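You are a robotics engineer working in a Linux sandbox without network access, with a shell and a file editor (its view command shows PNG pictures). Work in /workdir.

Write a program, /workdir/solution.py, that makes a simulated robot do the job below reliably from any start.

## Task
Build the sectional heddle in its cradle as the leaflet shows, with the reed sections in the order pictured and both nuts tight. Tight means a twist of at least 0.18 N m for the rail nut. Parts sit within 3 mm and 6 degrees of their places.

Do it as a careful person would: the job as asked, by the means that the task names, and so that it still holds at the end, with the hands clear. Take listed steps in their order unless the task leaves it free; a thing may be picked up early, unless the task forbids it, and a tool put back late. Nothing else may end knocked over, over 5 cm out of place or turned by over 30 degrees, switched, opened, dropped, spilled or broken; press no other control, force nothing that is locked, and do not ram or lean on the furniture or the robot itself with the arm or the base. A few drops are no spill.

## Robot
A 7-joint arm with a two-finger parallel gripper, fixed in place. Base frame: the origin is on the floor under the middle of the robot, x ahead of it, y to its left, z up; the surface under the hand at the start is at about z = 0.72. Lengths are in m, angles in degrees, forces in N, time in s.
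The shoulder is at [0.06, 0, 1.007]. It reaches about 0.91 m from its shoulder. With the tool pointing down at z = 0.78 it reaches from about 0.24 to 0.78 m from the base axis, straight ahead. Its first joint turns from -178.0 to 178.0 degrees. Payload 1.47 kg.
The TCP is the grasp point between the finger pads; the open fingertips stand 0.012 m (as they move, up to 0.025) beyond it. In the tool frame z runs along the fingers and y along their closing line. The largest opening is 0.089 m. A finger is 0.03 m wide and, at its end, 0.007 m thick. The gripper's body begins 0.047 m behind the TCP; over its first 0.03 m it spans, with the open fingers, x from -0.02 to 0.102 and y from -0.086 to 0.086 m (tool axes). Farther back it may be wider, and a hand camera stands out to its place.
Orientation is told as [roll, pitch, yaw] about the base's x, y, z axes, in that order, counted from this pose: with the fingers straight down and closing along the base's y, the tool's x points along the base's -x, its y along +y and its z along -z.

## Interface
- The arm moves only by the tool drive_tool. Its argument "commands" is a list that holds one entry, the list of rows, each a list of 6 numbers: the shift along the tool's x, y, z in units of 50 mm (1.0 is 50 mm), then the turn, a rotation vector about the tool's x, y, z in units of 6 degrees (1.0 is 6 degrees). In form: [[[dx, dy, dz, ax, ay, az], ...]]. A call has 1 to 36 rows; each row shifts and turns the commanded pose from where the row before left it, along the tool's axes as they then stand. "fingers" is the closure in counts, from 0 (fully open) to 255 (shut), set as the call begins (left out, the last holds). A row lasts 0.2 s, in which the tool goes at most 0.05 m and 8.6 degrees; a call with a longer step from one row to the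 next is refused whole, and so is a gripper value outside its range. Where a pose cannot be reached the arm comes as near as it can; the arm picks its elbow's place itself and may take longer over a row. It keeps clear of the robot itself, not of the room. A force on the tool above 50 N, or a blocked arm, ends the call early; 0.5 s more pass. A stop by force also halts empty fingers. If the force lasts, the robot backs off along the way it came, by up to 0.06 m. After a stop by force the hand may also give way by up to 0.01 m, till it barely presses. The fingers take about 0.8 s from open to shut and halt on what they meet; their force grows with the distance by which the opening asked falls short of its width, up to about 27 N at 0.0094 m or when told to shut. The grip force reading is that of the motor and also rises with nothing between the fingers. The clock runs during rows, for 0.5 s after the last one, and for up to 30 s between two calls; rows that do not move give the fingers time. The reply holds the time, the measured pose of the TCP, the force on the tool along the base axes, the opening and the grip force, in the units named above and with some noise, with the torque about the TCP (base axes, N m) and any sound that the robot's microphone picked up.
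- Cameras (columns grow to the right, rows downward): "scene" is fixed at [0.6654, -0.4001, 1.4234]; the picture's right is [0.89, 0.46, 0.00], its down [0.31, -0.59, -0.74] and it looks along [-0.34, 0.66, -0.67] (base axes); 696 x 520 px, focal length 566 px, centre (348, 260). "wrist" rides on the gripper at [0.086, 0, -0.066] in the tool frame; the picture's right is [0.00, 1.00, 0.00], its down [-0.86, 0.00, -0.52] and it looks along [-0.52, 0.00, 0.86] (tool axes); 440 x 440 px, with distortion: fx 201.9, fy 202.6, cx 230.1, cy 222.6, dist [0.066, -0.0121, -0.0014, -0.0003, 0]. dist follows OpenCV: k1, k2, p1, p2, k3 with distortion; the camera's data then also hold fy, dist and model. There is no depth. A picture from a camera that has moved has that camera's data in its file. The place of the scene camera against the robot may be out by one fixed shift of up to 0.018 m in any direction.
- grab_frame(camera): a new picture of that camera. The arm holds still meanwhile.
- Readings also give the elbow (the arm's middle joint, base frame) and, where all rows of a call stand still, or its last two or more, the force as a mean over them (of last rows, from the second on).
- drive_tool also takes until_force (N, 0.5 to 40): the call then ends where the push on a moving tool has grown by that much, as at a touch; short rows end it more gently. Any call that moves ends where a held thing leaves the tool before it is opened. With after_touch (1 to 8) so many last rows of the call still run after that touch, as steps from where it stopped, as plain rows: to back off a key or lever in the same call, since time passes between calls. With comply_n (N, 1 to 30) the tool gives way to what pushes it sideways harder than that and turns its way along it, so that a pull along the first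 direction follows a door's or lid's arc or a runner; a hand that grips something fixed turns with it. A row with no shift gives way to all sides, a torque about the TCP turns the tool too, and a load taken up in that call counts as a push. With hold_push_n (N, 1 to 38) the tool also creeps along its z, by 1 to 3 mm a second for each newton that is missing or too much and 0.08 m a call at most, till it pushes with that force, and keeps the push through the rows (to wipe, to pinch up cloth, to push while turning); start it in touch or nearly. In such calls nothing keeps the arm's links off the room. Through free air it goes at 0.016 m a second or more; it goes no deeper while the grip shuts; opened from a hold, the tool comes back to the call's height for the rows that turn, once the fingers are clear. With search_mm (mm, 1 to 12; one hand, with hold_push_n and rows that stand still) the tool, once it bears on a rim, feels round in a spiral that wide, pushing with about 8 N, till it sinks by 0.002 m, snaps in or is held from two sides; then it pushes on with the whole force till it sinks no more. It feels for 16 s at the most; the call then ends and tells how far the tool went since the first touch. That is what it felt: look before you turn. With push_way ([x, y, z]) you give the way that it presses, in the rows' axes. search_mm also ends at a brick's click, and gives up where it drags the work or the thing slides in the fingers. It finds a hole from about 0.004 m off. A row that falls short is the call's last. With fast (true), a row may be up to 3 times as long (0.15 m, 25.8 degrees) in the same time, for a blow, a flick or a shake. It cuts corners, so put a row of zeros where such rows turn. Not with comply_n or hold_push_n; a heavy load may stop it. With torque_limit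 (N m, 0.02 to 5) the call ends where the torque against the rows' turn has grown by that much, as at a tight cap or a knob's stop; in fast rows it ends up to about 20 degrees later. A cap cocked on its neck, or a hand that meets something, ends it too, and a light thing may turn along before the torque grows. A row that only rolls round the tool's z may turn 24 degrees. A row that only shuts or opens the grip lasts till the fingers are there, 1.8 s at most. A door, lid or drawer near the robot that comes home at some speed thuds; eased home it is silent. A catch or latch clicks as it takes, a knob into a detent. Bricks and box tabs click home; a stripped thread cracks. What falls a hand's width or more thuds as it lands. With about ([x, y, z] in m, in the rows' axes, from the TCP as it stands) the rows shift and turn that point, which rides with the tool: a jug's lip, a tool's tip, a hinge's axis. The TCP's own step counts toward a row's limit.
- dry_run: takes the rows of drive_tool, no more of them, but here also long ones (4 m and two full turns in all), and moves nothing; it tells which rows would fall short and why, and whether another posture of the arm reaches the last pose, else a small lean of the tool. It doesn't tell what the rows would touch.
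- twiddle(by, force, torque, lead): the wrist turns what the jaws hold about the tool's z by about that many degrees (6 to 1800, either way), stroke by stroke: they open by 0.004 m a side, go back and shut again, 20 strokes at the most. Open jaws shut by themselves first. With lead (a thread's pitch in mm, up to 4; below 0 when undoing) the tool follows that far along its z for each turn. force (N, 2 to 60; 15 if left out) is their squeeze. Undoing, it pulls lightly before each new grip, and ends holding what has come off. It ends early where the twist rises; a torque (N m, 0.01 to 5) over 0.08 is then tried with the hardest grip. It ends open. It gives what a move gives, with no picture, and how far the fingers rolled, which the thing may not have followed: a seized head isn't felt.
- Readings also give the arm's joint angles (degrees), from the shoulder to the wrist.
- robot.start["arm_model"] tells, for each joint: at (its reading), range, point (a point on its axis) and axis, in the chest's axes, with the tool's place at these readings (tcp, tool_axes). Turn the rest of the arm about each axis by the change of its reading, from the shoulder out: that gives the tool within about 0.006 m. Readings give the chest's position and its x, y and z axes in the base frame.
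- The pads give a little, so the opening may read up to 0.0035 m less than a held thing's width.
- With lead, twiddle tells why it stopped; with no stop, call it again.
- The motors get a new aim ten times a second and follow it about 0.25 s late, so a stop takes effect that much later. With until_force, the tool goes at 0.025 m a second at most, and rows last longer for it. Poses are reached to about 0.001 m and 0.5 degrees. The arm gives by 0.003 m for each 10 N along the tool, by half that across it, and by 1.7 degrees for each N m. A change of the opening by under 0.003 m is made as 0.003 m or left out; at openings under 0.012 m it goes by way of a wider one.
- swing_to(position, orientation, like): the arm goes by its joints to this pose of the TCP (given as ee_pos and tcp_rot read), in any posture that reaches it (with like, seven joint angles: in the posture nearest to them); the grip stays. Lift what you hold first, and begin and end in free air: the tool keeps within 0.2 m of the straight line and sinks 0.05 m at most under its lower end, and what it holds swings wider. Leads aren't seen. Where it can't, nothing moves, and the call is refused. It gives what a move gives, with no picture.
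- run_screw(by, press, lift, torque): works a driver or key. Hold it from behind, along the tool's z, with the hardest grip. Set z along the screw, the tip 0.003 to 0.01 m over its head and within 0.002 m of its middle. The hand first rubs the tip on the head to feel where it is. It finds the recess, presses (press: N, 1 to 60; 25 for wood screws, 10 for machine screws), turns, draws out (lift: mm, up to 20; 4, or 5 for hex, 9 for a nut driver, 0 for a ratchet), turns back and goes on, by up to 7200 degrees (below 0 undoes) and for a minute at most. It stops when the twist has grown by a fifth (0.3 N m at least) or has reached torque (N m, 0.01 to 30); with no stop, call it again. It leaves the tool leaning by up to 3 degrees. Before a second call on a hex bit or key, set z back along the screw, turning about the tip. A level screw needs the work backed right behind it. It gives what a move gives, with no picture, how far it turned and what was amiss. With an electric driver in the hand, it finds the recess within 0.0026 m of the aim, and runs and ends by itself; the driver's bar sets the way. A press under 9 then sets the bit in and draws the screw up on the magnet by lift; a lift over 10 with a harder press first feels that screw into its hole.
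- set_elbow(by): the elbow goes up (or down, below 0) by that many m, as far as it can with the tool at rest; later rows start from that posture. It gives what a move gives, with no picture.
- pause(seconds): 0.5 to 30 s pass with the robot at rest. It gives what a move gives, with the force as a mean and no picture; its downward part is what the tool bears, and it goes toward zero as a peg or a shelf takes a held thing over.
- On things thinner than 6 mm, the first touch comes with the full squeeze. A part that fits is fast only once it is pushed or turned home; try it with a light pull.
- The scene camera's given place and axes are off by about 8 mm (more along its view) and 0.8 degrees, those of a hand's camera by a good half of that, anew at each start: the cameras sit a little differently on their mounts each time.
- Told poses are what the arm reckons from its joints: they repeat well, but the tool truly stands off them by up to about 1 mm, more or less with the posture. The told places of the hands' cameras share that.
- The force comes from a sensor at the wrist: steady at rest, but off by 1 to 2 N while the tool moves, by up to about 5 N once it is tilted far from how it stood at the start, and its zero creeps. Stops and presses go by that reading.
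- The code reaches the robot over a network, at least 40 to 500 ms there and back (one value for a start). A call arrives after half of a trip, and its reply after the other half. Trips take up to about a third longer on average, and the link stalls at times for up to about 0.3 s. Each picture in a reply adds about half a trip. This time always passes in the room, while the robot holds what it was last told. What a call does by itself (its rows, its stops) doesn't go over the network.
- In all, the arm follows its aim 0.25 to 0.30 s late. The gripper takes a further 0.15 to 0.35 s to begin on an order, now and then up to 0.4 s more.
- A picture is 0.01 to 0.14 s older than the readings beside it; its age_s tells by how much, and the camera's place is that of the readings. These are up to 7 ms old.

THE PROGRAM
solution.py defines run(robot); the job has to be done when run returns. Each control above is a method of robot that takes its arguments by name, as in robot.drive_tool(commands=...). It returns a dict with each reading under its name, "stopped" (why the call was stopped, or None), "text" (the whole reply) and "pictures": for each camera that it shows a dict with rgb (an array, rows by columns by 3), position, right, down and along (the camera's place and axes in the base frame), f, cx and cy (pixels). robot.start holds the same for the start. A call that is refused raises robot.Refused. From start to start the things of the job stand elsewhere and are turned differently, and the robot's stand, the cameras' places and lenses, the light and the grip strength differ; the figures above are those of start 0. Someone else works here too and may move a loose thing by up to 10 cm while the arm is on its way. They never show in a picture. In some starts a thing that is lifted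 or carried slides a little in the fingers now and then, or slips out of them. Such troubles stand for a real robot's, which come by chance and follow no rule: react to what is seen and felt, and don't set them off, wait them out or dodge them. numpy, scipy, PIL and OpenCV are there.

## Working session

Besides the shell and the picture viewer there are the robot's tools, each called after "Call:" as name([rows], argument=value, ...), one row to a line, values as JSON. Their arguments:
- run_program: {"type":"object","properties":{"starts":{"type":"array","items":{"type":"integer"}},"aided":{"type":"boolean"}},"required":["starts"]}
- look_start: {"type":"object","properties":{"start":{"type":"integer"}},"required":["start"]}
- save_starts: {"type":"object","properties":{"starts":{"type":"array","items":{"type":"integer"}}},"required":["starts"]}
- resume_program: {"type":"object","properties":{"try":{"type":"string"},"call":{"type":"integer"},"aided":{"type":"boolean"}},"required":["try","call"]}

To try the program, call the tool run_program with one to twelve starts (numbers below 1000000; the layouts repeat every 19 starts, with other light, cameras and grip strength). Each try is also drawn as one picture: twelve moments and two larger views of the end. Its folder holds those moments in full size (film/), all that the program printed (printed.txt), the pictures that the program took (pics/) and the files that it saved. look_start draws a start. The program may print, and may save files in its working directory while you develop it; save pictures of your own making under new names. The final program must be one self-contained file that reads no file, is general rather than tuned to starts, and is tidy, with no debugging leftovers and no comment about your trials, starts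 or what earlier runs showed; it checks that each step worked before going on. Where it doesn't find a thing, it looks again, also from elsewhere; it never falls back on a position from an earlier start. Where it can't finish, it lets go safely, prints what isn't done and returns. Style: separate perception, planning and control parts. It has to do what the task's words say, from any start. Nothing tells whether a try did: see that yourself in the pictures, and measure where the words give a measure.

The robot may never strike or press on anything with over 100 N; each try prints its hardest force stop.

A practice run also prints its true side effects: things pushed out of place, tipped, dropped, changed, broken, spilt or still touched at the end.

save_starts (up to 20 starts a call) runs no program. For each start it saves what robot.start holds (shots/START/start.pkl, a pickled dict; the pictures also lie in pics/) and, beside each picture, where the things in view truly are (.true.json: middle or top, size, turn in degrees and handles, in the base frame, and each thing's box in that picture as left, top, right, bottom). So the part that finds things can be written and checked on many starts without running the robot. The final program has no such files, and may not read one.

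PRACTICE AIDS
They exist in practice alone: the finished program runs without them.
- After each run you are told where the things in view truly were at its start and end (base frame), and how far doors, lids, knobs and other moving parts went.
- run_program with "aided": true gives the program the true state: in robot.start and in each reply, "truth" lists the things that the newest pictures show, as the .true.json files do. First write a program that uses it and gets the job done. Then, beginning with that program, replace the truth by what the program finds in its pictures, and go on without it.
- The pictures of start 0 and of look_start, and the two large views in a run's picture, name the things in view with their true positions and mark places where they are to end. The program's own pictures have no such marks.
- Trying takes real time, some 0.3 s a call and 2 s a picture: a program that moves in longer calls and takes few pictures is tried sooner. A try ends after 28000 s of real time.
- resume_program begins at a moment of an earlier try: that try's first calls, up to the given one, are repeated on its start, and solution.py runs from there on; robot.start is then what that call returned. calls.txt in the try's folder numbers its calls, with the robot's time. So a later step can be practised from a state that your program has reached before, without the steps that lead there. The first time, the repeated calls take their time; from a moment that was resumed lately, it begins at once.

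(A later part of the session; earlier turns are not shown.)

```bash
cd /workdir && wc -l src/*.py && cat src/a_head.py src/b_models.py
```

```text
   133 src/a_head.py
   281 src/b_models.py
   436 src/c_vision.py
   395 src/d_scene.py
   551 src/e_plan.py
   421 src/f_control.py
   128 src/g_job.py
  2345 total
"""Builds the sectional heddle in its cradle, following the leaflet.

The file has five parts: geometry, part models, perception, planning and control; the job itself
comes last. Lengths are in metres and poses are 4 x 4 matrices in the robot's base frame.
"""
import collections
import contextlib
import functools
import itertools

import cv2
import numpy as np
from scipy import fft, ndimage
from scipy.optimize import least_squares, linear_sum_assignment
from scipy.spatial import ConvexHull, cKDTree
from scipy.spatial.transform import Rotation

MM = 0.001
DEG = np.pi / 180
inv = np.linalg.inv
norm = np.linalg.norm


# ======================================================================================
# Geometry
# ======================================================================================

def frame(axes=None, origin=(0, 0, 0)):
    pose = np.eye(4)
    if axes is not None:
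        pose[:3, :3] = axes
    pose[:3, 3] = origin
    return pose


def shift(x=0.0, y=0.0, z=0.0):
    return frame(origin=(x, y, z))


def turn(axis, angle):
    return frame(Rotation.from_euler(axis, angle).as_matrix())


def twist(vector):
    """The pose for a shift and a rotation vector."""
    return frame(Rotation.from_rotvec(vector[3:]).as_matrix(), vector[:3])


def untwist(pose):
    return np.r_[pose[:3, 3], Rotation.from_matrix(pose[:3, :3]).as_rotvec()]


def moved(pose, points):
    return np.asarray(points) @ pose[:3, :3].T + pose[:3, 3]


def unit(vectors):
    return vectors / np.maximum(norm(vectors, axis=-1, keepdims=True), 1e-12)


def wrap(angle):
    return (angle + np.pi) % (2 * np.pi) - np.pi


def heading(pose):
    return np.arctan2(pose[1, 0], pose[0, 0])


def lean(pose):
    return np.arccos(np.clip(pose[2, 2], -1, 1))


def upright(x, y, z, yaw=0.0):
    return shift(x, y, z) @ turn("z", yaw)


def levelled(pose):
    return upright(*pose[:3, 3], heading(pose))


def distance(a, b):
    return norm(a[:3, 3] - b[:3, 3])


def dome(step):
    """Turns that point the x axis level or upward, spread evenly."""
    return [turn("z", yaw) @ turn("y", -rise) for rise in np.arange(0, np.pi / 2 + 1e-6, step)
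            for yaw in np.linspace(0, 2 * np.pi, int(2 * np.pi * np.cos(rise) / step) + 1, False)]


class Solid:
    """A convex body, given by its corners."""

    def __init__(self, corners):
        self.corners = np.array(corners, float)
        self.planes = np.unique(ConvexHull(self.corners).equations.round(7), axis=0)
        self.middle = self.corners.mean(0)
        self.radius = norm(self.corners - self.middle, axis=1).max()

    def clearance(self, points):
        return (points @ self.planes[:, :3].T + self.planes[:, 3]).max(1)

    def hides(self, points, eye, margin):
        """Which of the points the body, grown by the margin, hides from the eye."""
        start = points @ self.planes[:, :3].T + self.planes[:, 3] - margin
        slope = (eye - points) @ self.planes[:, :3].T
        crossing = -start / np.where(np.abs(slope) < 1e-12, 1e-12, slope)
        enter = np.where(slope < 0, crossing, 0).max(1)
        leave = np.where(slope >= 0, crossing, 1).min(1)
        return np.maximum(enter, 0) < np.minimum(leave, 1)

    def skin(self, spacing=5 * MM):
        """Points along all lines between the corners."""
        lines = [np.linspace(a, b, int(norm(b - a) / spacing) + 2)
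                 for a, b in itertools.combinations(self.corners, 2)]
        return np.vstack(lines)

    def cloud(self, spacing=5 * MM):
        """Points all over the body's surface."""
        ranges = [np.linspace(a, b, int((b - a) / spacing) + 2) for a, b in zip(self.corners.min(0), self.corners.max(0))]
        grid = np.stack(np.meshgrid(*ranges), -1).reshape(-1, 3)
        depth = self.clearance(grid)
        return np.vstack([grid[(depth < 1e-6) & (depth > -spacing)], self.skin(spacing)])


def block(xs, ys, zs):
    return list(itertools.product(xs, ys, zs))


def span(half, middle=0.0):
    return middle - half, middle + half


# ======================================================================================
# Part models (origin under the middle of the part, x along it, z up)
# ======================================================================================

class Shape:
    """The edges that a camera sees of a part, and the solids that it consists of."""

    def __init__(self, spacing, is_round=False):
        self.spacing, self.is_round = spacing, is_round
        self.points, self.tangents = np.zeros((0, 3)), np.zeros((0, 3))
        self.edge_ids, self.telling, self.faint = np.zeros(0, int), np.zeros(0, bool), np.zeros(0, bool)
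        self.rods, self.solids = [], []

    def _add(self, points, tangents, telling, faint=False):
        self.faint = np.r_[self.faint, np.full(len(points), faint)]
        self.edge_ids = np.r_[self.edge_ids, np.full(len(points), len(self.points))]
        self.points = np.vstack([self.points, points])
        self.tangents = np.vstack([self.tangents, np.broadcast_to(tangents, points.shape)])
        self.telling = np.r_[self.telling, np.full(len(points), telling)]

    def line(self, a, b, telling=False, faint=False):
        """A search goes by the telling edges, which are level. Faint ones only show against other things."""
        a, b = np.array(a, float), np.array(b, float)
        count = max(4, int(norm(b - a) / self.spacing))
        inset = min(0.25, 1.5 * MM / norm(b - a))
        self._add(a + np.linspace(inset, 1 - inset, count)[:, None] * (b - a), unit(b - a), telling, faint)

    def outline(self, corners, z, telling=False):
        for a, b in zip(corners, corners[1:] + corners[:1]):
            self.line((*a, z), (*b, z), telling)

    def rectangle(self, xs, ys, z, telling=False):
        self.outline([(xs[0], ys[0]), (xs[1], ys[0]), (xs[1], ys[1]), (xs[0], ys[1])], z, telling)

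    def ring(self, x, radius, z, telling=False):
        angles = np.linspace(0, 2 * np.pi, max(16, int(2 * np.pi * radius / self.spacing)), False)
        cos, sin = np.cos(angles), np.sin(angles)
        self._add(np.c_[x + radius * cos, radius * sin, z + 0 * cos], np.c_[-sin, cos, 0 * cos], telling)

    def box(self, xs, ys, zs, telling=False):
        self.rectangle(xs, ys, zs[0])
        self.rectangle(xs, ys, zs[1], telling)
        for x, y in itertools.product(xs, ys):
            self.line((x, y, zs[0]), (x, y, zs[1]))
        self.solids.append(Solid(block(xs, ys, zs)))

    def rod(self, x, radius, zs):
        self.rods.append((np.array([x, 0, zs[0]]), np.array([x, 0, zs[1]]), radius))
        angles = np.arange(12) * np.pi / 6
        self.solids.append(Solid([(x + radius * np.cos(a), radius * np.sin(a), z) for a in angles for z in zs]))

    def edges_from(self, eye):
        """Points, tangents and edge numbers, with the outlines that the rods have from the eye."""
        shown = ~self.faint
        for point, index in zip(self.points[self.faint], np.flatnonzero(self.faint)):
            behind = point + np.outer([0.3 * MM, 0.1], unit(point - eye))
            shown[index] = not any(solid.hides(behind[:1], behind[1], 0)[0] for solid in self.solids)
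        points, tangents, ids = [self.points[shown]], [self.tangents[shown]], [self.edge_ids[shown]]
        for a, b, radius in self.rods:
            axis = unit(b - a)
            out = eye - a - (eye - a) @ axis * axis
            if norm(out) < 2 * radius:
                continue
            cos = radius / norm(out)
            spine = a + np.linspace(0.08, 0.92, max(3, int(norm(b - a) / self.spacing)))[:, None] * (b - a)
            for side in (-1, 1):
                points.append(spine + radius * (cos * unit(out) + side * np.sqrt(1 - cos ** 2) * np.cross(axis, unit(out))))
                tangents.append(np.broadcast_to(axis, spine.shape))
                ids.append(np.full(len(spine), -len(ids)))
        return np.vstack(points), np.vstack(tangents), np.concatenate(ids)

    def cloud(self):
        return np.vstack([solid.cloud() for solid in self.solids])

    def middle(self):
        return (self.cloud.min(0) + self.cloud.max(0)) / 2

    @property
    def ends(self):
        return np.outer(span(self.points[:, 0].max()), (1, 0, 0))

    def core(self, count):
        """Points a little under the surface, spread over the whole part."""
        points = np.vstack([solid.middle + 0.7 * (solid.cloud() - solid.middle) for solid in self.solids])
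        return points[np.random.default_rng(0).choice(len(points), count)]

    @property
    def flip(self):
        """The turn that swaps the part's top and bottom."""
        return shift(*self.middle) @ turn("x", np.pi) @ shift(*-self.middle)


CRADLE_FLOOR, CRADLE_WALL = 8 * MM, 13 * MM
RAIL_LENGTH, RAIL_WIDTH, STUDDED_HEIGHT, GROOVED_HEIGHT = 340 * MM, 26 * MM, 26 * MM, 22 * MM
STUD_X, STUD_TOP, STUD_RADIUS = 154 * MM, 139 * MM, 2.9 * MM
POCKET_XS = (np.arange(6) - 2.5) * 46 * MM
REED_WIDTH, REED_THICKNESS, REED_HEIGHT, TENON = 44 * MM, 8 * MM, 104 * MM, 15 * MM
POST_RADIUS, POST_HEIGHT, PEG_HEIGHT = 9 * MM, 78 * MM, 24 * MM
NUT_RADIUS, NUT_HEIGHT, NUT_BOSS = 13 * MM, 12 * MM, 3.5 * MM
RACK_HEIGHT, SLOT_FLOOR = 18 * MM, 3 * MM
SLOT_YS = (np.arange(4) - 1.5) * 75 * MM
LEAFLET_LEAN = 30 * DEG


def cradle_shape():
    shape = Shape(4 * MM)
    shape.box(span(182 * MM), span(35 * MM), (0, CRADLE_FLOOR), telling=True)
    zs = CRADLE_FLOOR, CRADLE_FLOOR + CRADLE_WALL
    tip, inner, outer, gap, side = np.array([141, 170.5, 180.6, 13.5, 23.7]) * MM
    for s in (-1, 1):
        corners = [(s * tip, gap), (s * inner, gap), (s * inner, -gap), (s * tip, -gap),
                   (s * tip, -side), (s * outer, -side), (s * outer, side), (s * tip, side)]
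        shape.outline(corners, zs[0])
        shape.outline(corners, zs[1], telling=True)
        shape.solids += [Solid(block((s * inner, s * outer), span(side), zs)),
                         Solid(block((s * tip, s * outer), (gap, side), zs)),
                         Solid(block((s * tip, s * outer), (-gap, -side), zs))]
    return shape


def studded_rail_shape():
    shape, chamfer = Shape(4 * MM), 4 * MM
    shape.box(span(RAIL_LENGTH / 2), span(RAIL_WIDTH / 2), (chamfer, STUDDED_HEIGHT), telling=True)
    shape.solids.append(Solid(block(span(RAIL_LENGTH / 2 - chamfer), span(RAIL_WIDTH / 2 - chamfer), (0, chamfer))))
    for x in span(STUD_X):
        shape.rod(x, STUD_RADIUS, (STUDDED_HEIGHT, STUD_TOP))
    for x in POCKET_XS:
        shape.rectangle(span(18.35 * MM, x), span(4.3 * MM), STUDDED_HEIGHT, telling=True)
    return shape


def grooved_rail_shape():
    shape = Shape(4 * MM)
    shape.box(span(RAIL_LENGTH / 2), span(RAIL_WIDTH / 2), (0, GROOVED_HEIGHT), telling=True)
    for x in span(STUD_X):
        shape.ring(x, 3.4 * MM, GROOVED_HEIGHT, telling=True)
    return shape


def reed_shape():
    shape = Shape(2.5 * MM)
    xs, ys, ridge, tenon = span(REED_WIDTH / 2), span(REED_THICKNESS / 2), span(1.5 * MM), span(18 * MM)
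    bar_top, head, bevel, chamfer = np.array([23, 85, 100, 2]) * MM
    for side, end in itertools.product((0, 1), (-1, 1)):
        shape.line((tenon[side], 4 * MM * end, chamfer), (tenon[side], 4 * MM * end, TENON))
        shape.line((xs[side], 4 * MM * end, TENON), (xs[side], 4 * MM * end, bar_top))
        shape.line((21 * MM * end, ys[side] / 2, bar_top), (21 * MM * end, ys[side] / 2, head))
        shape.line((xs[side], 4 * MM * end, head), (xs[side], 4 * MM * end, bevel))
        shape.line((xs[side], 2.2 * MM * end, head), (xs[side], 4 * MM * end, head))
        shape.line((xs[side], 4 * MM * end, bevel), (xs[side], ridge[1] * end, REED_HEIGHT))
    for side in (0, 1):
        for x, y, z in (tenon, ys, chamfer), (xs, ys, TENON), (xs, ys, bar_top), (xs, ys, bevel), (xs, ridge, REED_HEIGHT):
            shape.line((x[side], y[0], z), (x[side], y[1], z), telling=z >= bevel, faint=True)
        for y, z in (ys, bar_top), (ys, head), (ys, bevel), (ridge, REED_HEIGHT):
            shape.line((xs[0], y[side], z), (xs[1], y[side], z), telling=z >= bevel)
    shape.solids = [Solid(block(tenon, ys, (chamfer, TENON)) + block(span(16.5 * MM), span(2.5 * MM), [0])),
                    Solid(block(xs, ys, (TENON, bar_top))),
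                    Solid(block(span(21 * MM), span(2 * MM), (bar_top, head))),
                    Solid(block(xs, ys, (head, bevel)) + block(xs, ridge, [REED_HEIGHT]))]
    return shape


def round_shape(radius, bottom, top, face, bore):
    shape = Shape(2 * MM, is_round=True)
    shape.rod(0, radius, (bottom, top))
    shape.ring(0, radius, bottom)
    shape.ring(0, face, top, telling=True)
    shape.ring(0, bore, top, telling=True)
    return shape


def nut_shape():
    """The boss underneath is a thin-lipped funnel that leads to the bore."""
    shape, lip = round_shape(12.7 * MM, NUT_BOSS, NUT_HEIGHT, 12.5 * MM, 2.8 * MM), 7.4 * MM
    shape.rods.append((np.zeros(3), np.array([0, 0, NUT_BOSS]), lip))
    shape.solids += [Solid(block(span(0.3 * MM, x), span(0.3 * MM), (0, NUT_BOSS))) for x in span(lip - 1 * MM)]
    shape.ring(0, lip, 0)
    shape.ring(0, 2.8 * MM, NUT_BOSS)
    return shape


def rack_shape():
    shape = Shape(5 * MM)
    shape.box(span(30 * MM), span(132.5 * MM), (0, RACK_HEIGHT), telling=True)
    return shape


def leaflet_shape():
    """The sheet, leaning back toward +y, and the space behind it."""
    shape, xs, top = Shape(5 * MM), span(0.225), 0.28
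    shape.solids.append(Solid(block(xs, [-3 * MM], [0]) + block(xs, [top * np.tan(LEAFLET_LEAN) - 3 * MM], (0, top))))
    return shape


CRADLE, STUDDED_RAIL, GROOVED_RAIL = cradle_shape(), studded_rail_shape(), grooved_rail_shape()
REED, RACK, LEAFLET = reed_shape(), rack_shape(), leaflet_shape()
POST = round_shape(8.6 * MM, 0, POST_HEIGHT, 8.2 * MM, 3.2 * MM)
NUT = nut_shape()
PEG = round_shape(3 * MM, 0, PEG_HEIGHT, 3 * MM, 1 * MM)
RAILS = STUDDED_RAIL, GROOVED_RAIL

FINGER_WIDTH, FULL_OPENING = 30 * MM, 89 * MM
TOOL_DOWN = frame(np.diag([-1.0, 1.0, -1.0]))
CAMERA_ON_TOOL = shift(0.0865, 0, -0.066) @ turn("y", -31.17 * DEG) @ turn("z", 90 * DEG)
HAND_BODY = [
    Solid(block(span(20 * MM), span(50 * MM), [-47 * MM]) + block(span(38 * MM), span(52 * MM), [-150 * MM])),
    Solid(block((-60 * MM, -30 * MM), span(18 * MM), (-122 * MM, -80 * MM))),
    Solid(block((-115 * MM, 115 * MM), span(60 * MM), (-290 * MM, -190 * MM))),
]
HAND_CAMERA = Solid(block((70 * MM, 112 * MM), span(15 * MM), (-100 * MM, -55 * MM)))


def fingertip(gap):
    """How far the fingertips stand beyond the TCP at this opening."""
    return np.sqrt((53 * MM) ** 2 - (gap / 2 - 10 * MM) ** 2) - 27.5 * MM


def finger_solids(gap):
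    tip, half, solids = fingertip(gap), gap / 2, []
    knuckle = 53 * MM + 0.39 * gap
    for s in (-1, 1):
        solids.append(Solid(block(span(FINGER_WIDTH / 2), (s * half, s * (half + 7 * MM)), (tip - 42 * MM, tip))))
        solids.append(Solid(block(span(10 * MM), (s * half, s * (half + 14 * MM)), (tip - 50 * MM, tip - 8 * MM))))
        solids.append(Solid(block(span(15 * MM), (s * half, s * (half + 16 * MM)), [tip - 36 * MM])
                            + block(span(15 * MM), [s * half / 2], [-50 * MM])
                            + block(span(8 * MM), [s * knuckle], (-36 * MM - 0.25 * gap, -75 * MM))))
    return solids


@functools.lru_cache(maxsize=32)
def hand_cloud(*gaps):
    """Points all over the hand, with its fingers at each of these openings."""
    fingers = [solid for gap in gaps for solid in finger_solids(gap)]
    return np.vstack([solid.cloud() for solid in fingers + [HAND_CAMERA]] + [solid.cloud(8 * MM) for solid in HAND_BODY])


class Part:
    """A thing and its pose: in the base frame, or in the tool frame while it is held."""

    def __init__(self, name, shape, pose):
        self.name, self.shape, self.pose = name, shape, pose
        self.held = self.tight = False
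        self.tint = None

    @property
    def standing(self):
        return lean(self.pose) < 4 * DEG

    @property
    def centre(self):
        return moved(self.pose, self.shape.middle)

    def pose_in(self, view):
        return view.tool @ self.pose if self.held else self.pose


class Seat:
    """Where a part belongs: its pose on a base, and over what height the base guides it there."""

    def __init__(self, name, shape, base, on_base, guided=0.0):
        self.name, self.shape, self.base, self.on_base, self.guided = name, shape, base, on_base, guided

    @property
    def pose(self):
        return self.base.pose @ self.on_base

    @property
    def reached(self):
        """How far the hand brings the part: a nut only as far as its thread."""
        return self.pose @ shift(z=self.guided / 2 * (self.shape is NUT))

    def takes(self, part):
        """Whether the part sits here; a nut may still be on its way down the thread."""
        offset = inv(self.pose) @ part.pose
        height = self.guided - 3 * MM if part.shape is NUT else 3 * MM
        return (part.name == self.name and not part.held and norm(offset[:2, 3]) < 3 * MM
                and -3 * MM < offset[2, 3] < height and lean(offset) < 2.5 * DEG)
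```

```bash
cd /workdir && cat src/c_vision.py
```

```text
# ======================================================================================
# Perception: pictures, edge search and edge fit
# ======================================================================================

class Camera:
    """Holds how a camera truly sits, relative to its told pose."""

    def __init__(self, on_hand):
        self.on_hand, self.error = on_hand, np.eye(4)


class View:
    """One picture, with the poses of its camera and of the hand."""

    def __init__(self, picture, camera, gap, tool=None):
        self.rgb, self.camera = np.asarray(picture["rgb"], np.uint8), camera
        axes = np.array([picture["right"], picture["down"], picture["along"]]).T
        self.told = frame(Rotation.from_matrix(axes).as_matrix(), picture["position"])
        self.tool = self.told @ inv(CAMERA_ON_TOOL) if camera.on_hand else tool
        self.focal = np.array([picture["f"], picture.get("fy", picture["f"])])
        self.centre = np.array([picture["cx"], picture["cy"]]) - 0.5
        self.lens = np.array(picture.get("dist", np.zeros(5)), float)
        self.size = np.array(self.rgb.shape[1::-1])
        self.hand = finger_solids(gap) + (HAND_BODY[:1] if camera.on_hand else HAND_BODY + [HAND_CAMERA])
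        lab = cv2.cvtColor(self.rgb.astype(np.float32) / 255, cv2.COLOR_RGB2Lab)
        self.lab = cv2.GaussianBlur(lab, (0, 0), 0.6)

    @property
    def pose(self):
        return self.told @ self.camera.error

    def pixels(self, points):
        """Where points given in the camera's own frame fall in the picture."""
        flat = np.clip(points[..., :2] / np.maximum(points[..., 2:], 1e-4), -1.45, 1.45)
        x, y = flat[..., 0], flat[..., 1]
        k1, k2, p1, p2, k3 = self.lens.tolist()
        r2 = x * x + y * y
        gain = 1 + r2 * (k1 + r2 * (k2 + r2 * k3))
        bent = np.stack([x * gain + 2 * p1 * x * y + p2 * (r2 + 2 * x * x),
                         y * gain + 2 * p2 * x * y + p1 * (r2 + 2 * y * y)], -1)
        return bent * self.focal + self.centre

    def project(self, points):
        return self.pixels(moved(inv(self.pose), points))

    def rays(self, pixels):
        matrix = np.array([[self.focal[0], 0, self.centre[0]], [0, self.focal[1], self.centre[1]], [0, 0, 1]])
        flat = cv2.undistortPointsIter(np.array(pixels, float)[:, None], matrix, self.lens, None, None, (3, 20, 1e-9))
        return unit(np.c_[flat[:, 0], np.ones(len(flat))])

    def inside(self, pixels, border=4):
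        return ((pixels >= border) & (pixels <= self.size - 1 - border)).all(-1)

    def edges(self):
        field = edge_field(self.lab, 2).astype(np.complex64)
        return np.dstack([field.real, field.imag])

    def edge_match(self, pixels, normals):
        """From 0 to 1, how clearly edges with these normals run through the pixels."""
        found, doubled = sample(self.edges, pixels), (normals @ [1, 1j]) ** 2
        return np.maximum(found[..., 0] * doubled.real + found[..., 1] * doubled.imag, 0)

    def open_area(self):
        """A picture that is 1 where the hand does not block the view."""
        mask = np.ones(self.rgb.shape[:2], np.uint8)
        for solid in self.hand:
            points = moved(inv(self.pose) @ self.tool, solid.skin(15 * MM))
            points = points[points[:, 2] > 5 * MM]
            if len(points) > 2:
                cv2.fillConvexPoly(mask, cv2.convexHull(self.pixels(points).round().astype(np.int32)), 0)
        return cv2.erode(mask, np.ones((9, 9), np.uint8))

    def hidden(self, points, parts, own=None):
        """Which of the points (base frame) lie behind the hand or one of the parts."""
        bodies = [(self.tool, self.hand, 0.7 * MM)]
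        bodies += [(part.pose_in(self), part.shape.solids, -0.1 * MM if part is own else 0.5 * MM) for part in parts]
        hidden = np.zeros(len(points), bool)
        for pose, solids, margin in bodies:
            local, eye = moved(inv(pose), points), moved(inv(pose), self.pose[:3, 3])
            sight = unit(local - eye)
            for solid in solids:
                reach = solid.middle - eye
                near = ~hidden & (reach @ reach - (sight @ reach) ** 2 < (solid.radius + 2 * MM) ** 2)
                if near.any():
                    hidden[near] = solid.hides(local[near], eye, margin)
        return hidden


def sample(image, pixels):
    pixels = np.asarray(pixels, np.float32)
    return cv2.remap(image, pixels[..., 0], pixels[..., 1], cv2.INTER_LINEAR, borderMode=cv2.BORDER_REPLICATE)


def edge_field(lab, floor):
    """Edge strength (0 to 1) as the size of a complex number whose angle is twice that of the edge's normal."""
    slope = cv2.Sobel(lab, cv2.CV_32F, 1, 0, scale=1 / 8) + 1j * cv2.Sobel(lab, cv2.CV_32F, 0, 1, scale=1 / 8)
    return (slope ** 2).sum(2) / ((np.abs(slope) ** 2).sum(2) + floor ** 2)


def balanced(tangents, weights):
    """Weights that add up to 1 and keep a part's long edges from drowning out its short ones."""
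    ways = np.abs(tangents).argmax(1)
    weights = weights / np.sqrt(np.bincount(ways, weights)[ways] + 5)
    return weights / weights.sum()


def draw_by(weights, count):
    """Evenly spread indices, each as often as its weight asks."""
    return np.searchsorted(np.cumsum(weights), (np.arange(count) + 0.5) / count * weights.sum())


class TableMap:
    """Edges that several views agree on, in level planes over a stretch of the table."""

    def __init__(self, views, origin, half_size, cell=2 * MM):
        self.views, self.origin, self.cell = views, origin, cell
        self.low = -np.array(half_size)
        self.xs, self.ys = np.meshgrid(*[np.arange(-half, half, cell) for half in half_size])
        self.padded = [fft.next_fast_len(n + int(0.2 / cell)) for n in self.xs.shape]
        self.masks, self.spectra = [view.open_area() for view in views], {}

    def _spectrum(self, z):
        if z not in self.spectra:
            total, weights = 0, 0.5 if len(self.views) > 1 else 1e-3
            points = np.dstack([self.xs, self.ys, np.full(self.xs.shape, z)])
            for view, mask in zip(self.views, self.masks):
                pixels = view.pixels(moved(inv(view.pose) @ self.origin, points))
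                du, dv = np.gradient(pixels, axis=1), np.gradient(pixels, axis=0)
                detail = np.abs(du[..., 0] * dv[..., 1] - du[..., 1] * dv[..., 0]) / np.maximum(
                    np.maximum(norm(du, axis=2), norm(dv, axis=2)), 1e-6)
                weight = np.minimum(detail / self.cell * 2 * MM, 1.2) ** 2 * view.inside(pixels) * sample(mask, pixels)
                total, weights = total + weight * edge_field(sample(view.lab, pixels), 2.5), weights + weight
            self.spectra[z] = fft.fft2((total / weights).astype(np.complex64), self.padded)
        return self.spectra[z]

    def search(self, shape, base=0.0, count=6):
        """The likeliest poses of a part that stands at this height over the table, the best first."""
        points, tangents = shape.points[shape.telling], shape.tangents[shape.telling]
        spots = (points[:, 0] + 1j * points[:, 1]) / self.cell
        normals = -(tangents[:, 0] + 1j * tangents[:, 1]) ** 2 * balanced(tangents, np.ones(len(points)))
        levels = (points[:, 2] + base).round(4)
        yaws = [0.0] if shape.is_round else np.linspace(0, np.pi, int(np.pi * np.abs(spots).max() / 1.2), False)
        best, best_yaw = np.full(self.xs.shape, -1.0), np.zeros(self.xs.shape)
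        for yaw in yaws:
            spin, product = np.exp(1j * yaw), 0
            for z in np.unique(levels):
                at, pattern = spots[levels == z] * spin, np.zeros(self.padded, np.complex64)
                np.add.at(pattern, (at.imag.round().astype(int), at.real.round().astype(int)),
                          normals[levels == z] * spin ** 2)
                product = product + self._spectrum(z) * np.conj(fft.fft2(pattern))
            score = fft.ifft2(product).real[:best.shape[0], :best.shape[1]]
            best_yaw[score > best] = yaw
            best = np.maximum(best, score)
        found = []
        for _ in range(count):
            i = np.unravel_index(best.argmax(), best.shape)
            found.append(self.origin @ upright(self.xs[i], self.ys[i], base, best_yaw[i]))
            best[np.hypot(self.xs - self.xs[i], self.ys - self.ys[i]) < 15 * MM] = -1
        return found


def tints(lab):
    """Lab's a and b relative to the brightness, which light and shade hardly change."""
    return 100 * lab[..., 1:] / (lab[..., :1] + 16)


def likeness(tint, wanted):
    return np.exp(-0.5 * (((tint - np.array(wanted)) / (6, 11)) ** 2).sum(-1))


class SpaceMap:
    """Edges and colours that several views agree on, in the free space over the table."""

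    CELL, SIZE, LEVELS = 3 * MM, (48, 150, 347), 11
    WAYS = np.array([way[:3, 0] for way in dome(22 * DEG) if way[2, 0] > 0 or way[1, 0] >= 0], np.float32)

    def __init__(self, views, origin, parts, wanted):
        """Gives each cell marks from 0 to 4: for an edge along each of the ways, and for each wanted tint."""
        self.origin = origin @ shift(-0.52, -0.24, 0)
        layers = [(view.open_area(), edge_field(cv2.GaussianBlur(view.lab, (0, 0), 1), 2).astype(np.complex64),
                   np.dstack([likeness(tints(view.lab), tint) for tint in wanted.values()]).astype(np.float32))
                  for view in views]
        free = self._free_cells(parts)
        marks = np.zeros((len(self.WAYS) + len(wanted), len(free)), np.uint8)
        for cells in np.split(np.arange(len(free)), self.SIZE[0]):
            cells = cells[free[cells]]
            marks[:, cells] = np.clip(self._agreement(self._places(cells), views, layers), 0, 4).T
        for row in marks:
            row[:] = ndimage.maximum_filter(row.reshape(self.SIZE), 2).ravel()
        self.edges, self.colours = marks[:len(self.WAYS)], dict(zip(wanted, marks[len(self.WAYS):]))

    def _places(self, cells):
        return np.transpose(np.unravel_index(cells, self.SIZE)[::-1]).astype(np.float32) * self.CELL

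    def _free_cells(self, parts):
        free = np.ones(np.prod(self.SIZE), bool)
        numbers = np.arange(len(free), dtype=np.int32).reshape(self.SIZE)
        for part in parts:
            pose = inv(self.origin) @ part.pose
            for solid in part.shape.solids:
                corners = np.maximum(moved(pose, solid.corners)[:, ::-1] / self.CELL, 1).astype(int)
                near = numbers[tuple(map(slice, corners.min(0) - 1, corners.max(0) + 3))].ravel()
                free[near[solid.clearance(moved(inv(pose), self._places(near))) < 2 * MM]] = False
        return free

    def _agreement(self, places, views, layers):
        """How well the views agree at each place, on each way of an edge and on each tint."""
        i, j = np.triu_indices(3)
        weights, tensor = np.full((len(places), 1), 0.7), np.zeros((len(places), 6))
        colours = np.zeros((len(places), layers[0][2].shape[2]))
        for view, (mask, field, alike) in zip(views, layers):
            to_camera = (inv(view.pose) @ self.origin).astype(np.float32)
            points = moved(to_camera, places)
            near = np.flatnonzero((np.abs(points[:, :2]).max(1) < 1.1 * points[:, 2]) & (norm(points, axis=1) < 0.45))
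            points, pixels = points[near], view.pixels(points[near])
            u, v = np.clip(pixels.round(), 0, view.size - 1).astype(np.int16).T
            weight = (view.inside(pixels) * mask[v, u] * np.minimum(0.22 / norm(points, axis=1), 1) ** 2)[:, None]
            flat = (points[:, :1] + 1j * points[:, 1:2]) / points[:, 2:]
            across = to_camera[0, :3] + 1j * to_camera[1, :3] - flat * to_camera[2, :3]
            across /= np.sqrt(1 + abs(flat) ** 2 / 2)
            tensor[near] -= (weight * field[v, u, None].conj() * across[:, i] * across[:, j]).real
            colours[near] += weight * alike[v, u]
            weights[near] += weight
        return np.c_[9 * tensor @ (np.where(i == j, 1, 2) * self.WAYS[:, i] * self.WAYS[:, j]).T, 8 * colours] / weights

    def search(self, shape, name, attitudes, count=12):
        """The likeliest poses of a part that rests on or just over the table in one of these attitudes."""
        sides = [shape.edges_from(eye) for eye in np.eye(3)[:2]]
        points, tangents = (np.vstack([side[k] for side in sides]) for k in (0, 1))
        chosen = draw_by(balanced(tangents, np.ones(len(points))), 43)
        points, tangents = np.vstack([points[chosen], shape.core(20)]), tangents[chosen]
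        strides = np.array([1, self.SIZE[2], self.SIZE[1] * self.SIZE[2]])
        length = self.LEVELS * strides[2]
        best, which, starts = np.zeros(length, np.uint8), np.zeros(length, int), []
        for number, attitude in enumerate(attitudes):
            starts.append(shift(*-moved(attitude, points).min(0)) @ attitude)
            cells = (moved(starts[-1], points) / self.CELL + 0.5).astype(int)
            cells[:, 2] = np.minimum(cells[:, 2], self.SIZE[0] - self.LEVELS - 2)
            layers = [self.edges[way] for way in np.abs(tangents @ attitude[:3, :3].T @ self.WAYS.T).argmax(1)]
            score = np.zeros(length, np.uint8)
            for first, layer in itertools.zip_longest(cells @ strides, layers, fillvalue=self.colours[name]):
                score += layer[first:first + length]
            better = np.flatnonzero(score > best)
            best[better], which[better] = score[better], number
        found = []
        for cell in np.argsort(~best, kind="stable")[:5000]:
            pose = self.origin @ shift(*self._places(cell) - self.CELL / 2) @ starts[which[cell]]
            if len(found) < count and all(norm(moved(pose - other, shape.middle)) > 7 * MM for other in found):
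                found.append(pose)
        return found


class Outline:
    """The edge points of one part that one view should show."""

    def __init__(self, part, view, parts):
        self.part, self.view = part, view
        pose = part.pose_in(view)
        self.points, self.tangents, self.ids = part.shape.edges_from(moved(inv(pose), view.pose[:3, 3]))
        pixels, normals, gain = self.drawn()
        keep = view.inside(pixels) & (gain * part.shape.spacing > 0.5)
        keep[keep] = ~view.hidden(moved(pose, self.points[keep]), {part, *parts}, part)
        self.points, self.tangents, self.ids = self.points[keep], self.tangents[keep], self.ids[keep]
        pixels, normals = pixels[keep], normals[keep]
        self.weights = np.minimum(gain[keep] * part.shape.spacing / 3, 1)
        if len(pixels):
            i, j = cKDTree(pixels).query_pairs(5, output_type="ndarray").T
            apart = np.abs(((pixels[i] - pixels[j]) * normals[i]).sum(1))
            crowded = ((self.ids[i] != self.ids[j]) & (apart > 0.4) & (apart < 2.2)
                       & (np.abs((normals[i] * normals[j]).sum(1)) > 0.9))
            self.weights[np.unique(np.r_[i[crowded], j[crowded]])] *= 0.25

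    def in_camera(self):
        return inv(self.view.pose) @ self.part.pose_in(self.view)

    def drawn(self):
        """Pixels, normals and pixels per metre along the edge."""
        pose = self.in_camera()
        pixels = self.view.pixels(moved(pose, self.points))
        along = (self.view.pixels(moved(pose, self.points + 1e-4 * self.tangents)) - pixels) / 1e-4
        return pixels, unit(along) @ [[0, 1], [-1, 0]], norm(along, axis=1)

    def measure(self, reach):
        """For each point: how many pixels off the nearest good edge lies, and its contrast (0 for none)."""
        pixels, normals, _ = self.drawn()
        steps = np.arange(-np.ceil(4 * reach + 3), np.ceil(4 * reach + 3) + 1) / 2
        across = pixels[:, None] + steps[None, :, None] * normals[:, None]
        along = (normals @ [[0, -1], [1, 0]])[:, None]
        before, middle, after = (sample(self.view.lab, across + k * along) for k in (-1, 0, 1))
        profile = (before + middle + after) / 3
        slope = norm(profile[:, 2:] - profile[:, :-2], axis=2)
        askew = norm(after - before, axis=2)[:, 2:-2] / 2
        left, peak, right = slope[:, :-2], slope[:, 1:-1], slope[:, 2:]
        offsets = steps[2:-2] + 0.25 * (right - left) / np.maximum(2 * peak - left - right, 1e-6)
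        real = (peak > left) & (peak >= right) & (peak > 1.2) & (askew < 0.7 * peak)
        merit = real * peak / (peak + 6) * np.exp(-0.5 * np.minimum((offsets / reach) ** 2, 50))
        pick = np.arange(len(pixels)), merit.argmax(1)
        return np.where(real[pick], offsets[pick], 0), peak[pick] * real[pick]

    def slopes(self):
        """How the points move along their normals with the part's pose, and with the camera's."""
        pose = self.in_camera()
        points = moved(pose, self.points)
        pixels, normals, _ = self.drawn()
        by_camera = np.stack([((self.view.pixels(points + step) - pixels) * normals).sum(1)
                              for step in np.eye(3) * 1e-5], 1) / 1e-5
        by_part = by_camera @ pose[:3, :3]
        return np.c_[by_part, np.cross(self.points, by_part)], -np.c_[by_camera, np.cross(points, by_camera)]


def outlines(part, views, parts):
    return [outline for outline in (Outline(part, view, parts) for view in views) if len(outline.points) > 3]


def support(part, views, parts):
    """The share of a part's outline that the pictures bear out; 0 if too little of it is in sight."""
    seen = outlines(part, views, parts)
    if sum(outline.weights.sum() for outline in seen) < 10:
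        return 0.0
    offsets, contrast = np.hstack([outline.measure(1.0) for outline in seen])
    weights = balanced(np.vstack([o.tangents for o in seen]), np.concatenate([o.weights for o in seen]))
    return weights @ ((np.abs(offsets) < 1.0) & (contrast > 2))


def fit(leeway, views, parts, reaches=(3, 2, 1.5, 1, 1, 0.8), also=()):
    """Moves parts and cameras till the outlines lie on the pictures' edges.

    leeway maps each part or camera that may move to the spread allowed in its six freedoms: in level axes
    for a part, or in the tool's while it is held. The parts in also are matched but stay put."""
    free = list(leeway)
    slot = {thing: slice(6 * k, 6 * k + 6) for k, thing in enumerate(free)}
    stiffness = np.zeros((6 * len(free), 6 * len(free)))
    for thing in free:
        axes = np.eye(4) if isinstance(thing, Camera) else thing.pose if thing.held else inv(levelled(thing.pose)) @ thing.pose
        root = np.kron(np.eye(2), axes[:3, :3]) / leeway[thing][:, None]
        stiffness[slot[thing], slot[thing]] = root.T @ root
    travelled = np.zeros(6 * len(free))
    for number, reach in enumerate(reaches):
        if number % 3 == 0:
            seen = [o for part in [*free, *also] if isinstance(part, Part) for o in outlines(part, views, parts)]
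        normal, pull = stiffness.copy(), -stiffness @ travelled
        for outline in seen:
            offsets, contrast = outline.measure(reach)
            weights = outline.weights * contrast / (contrast + 4) / (1 + (offsets / (0.5 * reach)) ** 2) ** 2 / 0.5 ** 2
            slopes = np.zeros((len(offsets), len(travelled)))
            for thing, slope in zip((outline.part, outline.view.camera), outline.slopes()):
                if thing in slot:
                    slopes[:, slot[thing]] = slope
            normal += slopes.T @ (weights[:, None] * slopes)
            pull += slopes.T @ (weights * offsets)
        step = np.linalg.solve(normal, pull)
        travelled += step
        for thing in free:
            if isinstance(thing, Part):
                thing.pose = thing.pose @ twist(step[slot[thing]])
            else:
                thing.error = thing.error @ twist(step[slot[thing]])


def shake(part, views, parts):
    """Tries random poses in a shrinking range, which gets a rough pose past the wrong edges."""
    random, pivot, tries = np.random.default_rng(0), part.shape.middle, 600
    levers = np.array([norm(np.delete(part.shape.cloud - pivot, k, 1), axis=1).max() for k in range(3)])
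    spread = np.r_[np.full(3, 2.5 * MM), 4 * MM / levers * (1, 1, 1e-6 if part.shape.is_round else 1)]
    for scale in 0.75 ** np.arange(7):
        steps = random.normal(size=(tries, 6)) * spread * scale * (np.arange(tries) > 0)[:, None]
        spins, scores = Rotation.from_rotvec(steps[:, 3:]).as_matrix(), np.zeros(tries)
        shifts = steps[:, :3] + pivot - spins @ pivot
        seen = outlines(part, views, parts)
        if not seen:
            return
        weights = balanced(np.vstack([o.tangents for o in seen]), np.concatenate([o.weights for o in seen]))
        shares = np.bincount(draw_by(weights, 400), minlength=len(weights))
        for outline, share in zip(seen, np.split(shares, np.cumsum([len(o.points) for o in seen]))):
            if share.any():
                points = outline.points[share > 0] @ spins.transpose(0, 2, 1) + shifts[:, None]
                pixels = outline.view.pixels(moved(outline.in_camera(), points).astype(np.float32))
                scores += outline.view.edge_match(pixels, outline.drawn()[1][share > 0]) @ share[share > 0]
        part.pose = part.pose @ frame(spins[scores.argmax()], shifts[scores.argmax()])
    fit({part: spread / 2}, views, parts, reaches=(1.5, 1, 1))


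def spreads(x, y, z, roll, pitch, yaw):
    """Six spreads from millimetres and degrees."""
    return np.array([x * MM, y * MM, z * MM, roll * DEG, pitch * DEG, yaw * DEG])


CAMERA_LEEWAY = spreads(10, 10, 20, 1, 1, 1)


def match_features(views):
    """For pairs of views: the two views and the rays, in each camera's frame, to features that both show."""
    sift, matcher, features = cv2.SIFT_create(contrastThreshold=0.02), cv2.BFMatcher(), []
    for view in views:
        keys, codes = sift.detectAndCompute(cv2.cvtColor(view.rgb, cv2.COLOR_RGB2GRAY),
                                            cv2.erode(view.open_area(), np.ones((31, 31), np.uint8)))
        if len(keys) > 10:
            features.append((view, view.rays(np.array([key.pt for key in keys]) - 0.25), codes))
    matches = []
    for (a, rays_a, codes_a), (b, rays_b, codes_b) in itertools.combinations(features, 2):
        good = [m for m, rival in matcher.knnMatch(codes_a, codes_b, k=2) if m.distance < 0.75 * rival.distance]
        if good and distance(a.told, b.told) > 30 * MM:
            matches.append((a, b, rays_a[[m.queryIdx for m in good]], rays_b[[m.trainIdx for m in good]]))
    return matches


def calibrate(camera, matches):
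    """Finds how the hand's camera sits from how features move between views."""
    def misses(vector):
        error, rows = twist(vector), [vector / CAMERA_LEEWAY * 0.3]
        for a, b, rays_a, rays_b in matches:
            motion = inv(a.told @ error) @ b.told @ error
            turned, base = rays_b @ motion[:3, :3].T, unit(motion[:3, 3])
            plane_a, plane_b = np.cross(base, rays_a), np.cross(base, turned)
            rows.append(a.focal[0] * (plane_a * turned).sum(1) / np.sqrt((plane_a ** 2 + plane_b ** 2).sum(1)))
        return np.concatenate(rows)

    vector = np.zeros(6)
    for scale in (3, 1, 0.4):
        vector = least_squares(misses, vector, loss="cauchy", f_scale=scale, x_scale=0.01).x
    camera.error = twist(vector)


def triangulate(matches):
    """The places (base frame) of the matched features whose rays meet."""
    points = [np.zeros((0, 3))]
    for a, b, rays_a, rays_b in matches:
        rays_a, rays_b = rays_a @ a.pose[:3, :3].T, rays_b @ b.pose[:3, :3].T
        base, normals = (b.pose - a.pose)[:3, 3], np.cross(rays_a, rays_b)
        ranges = (np.cross(base, rays_b) * normals).sum(1) / np.maximum((normals ** 2).sum(1), 1e-9)
        good = (norm(normals, axis=1) > 0.12) & (np.abs(unit(normals) @ base) < 1.5 * MM) & (ranges > 0)
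        points.append((a.pose[:3, 3] + ranges[:, None] * rays_a)[good])
    return np.vstack(points)
```

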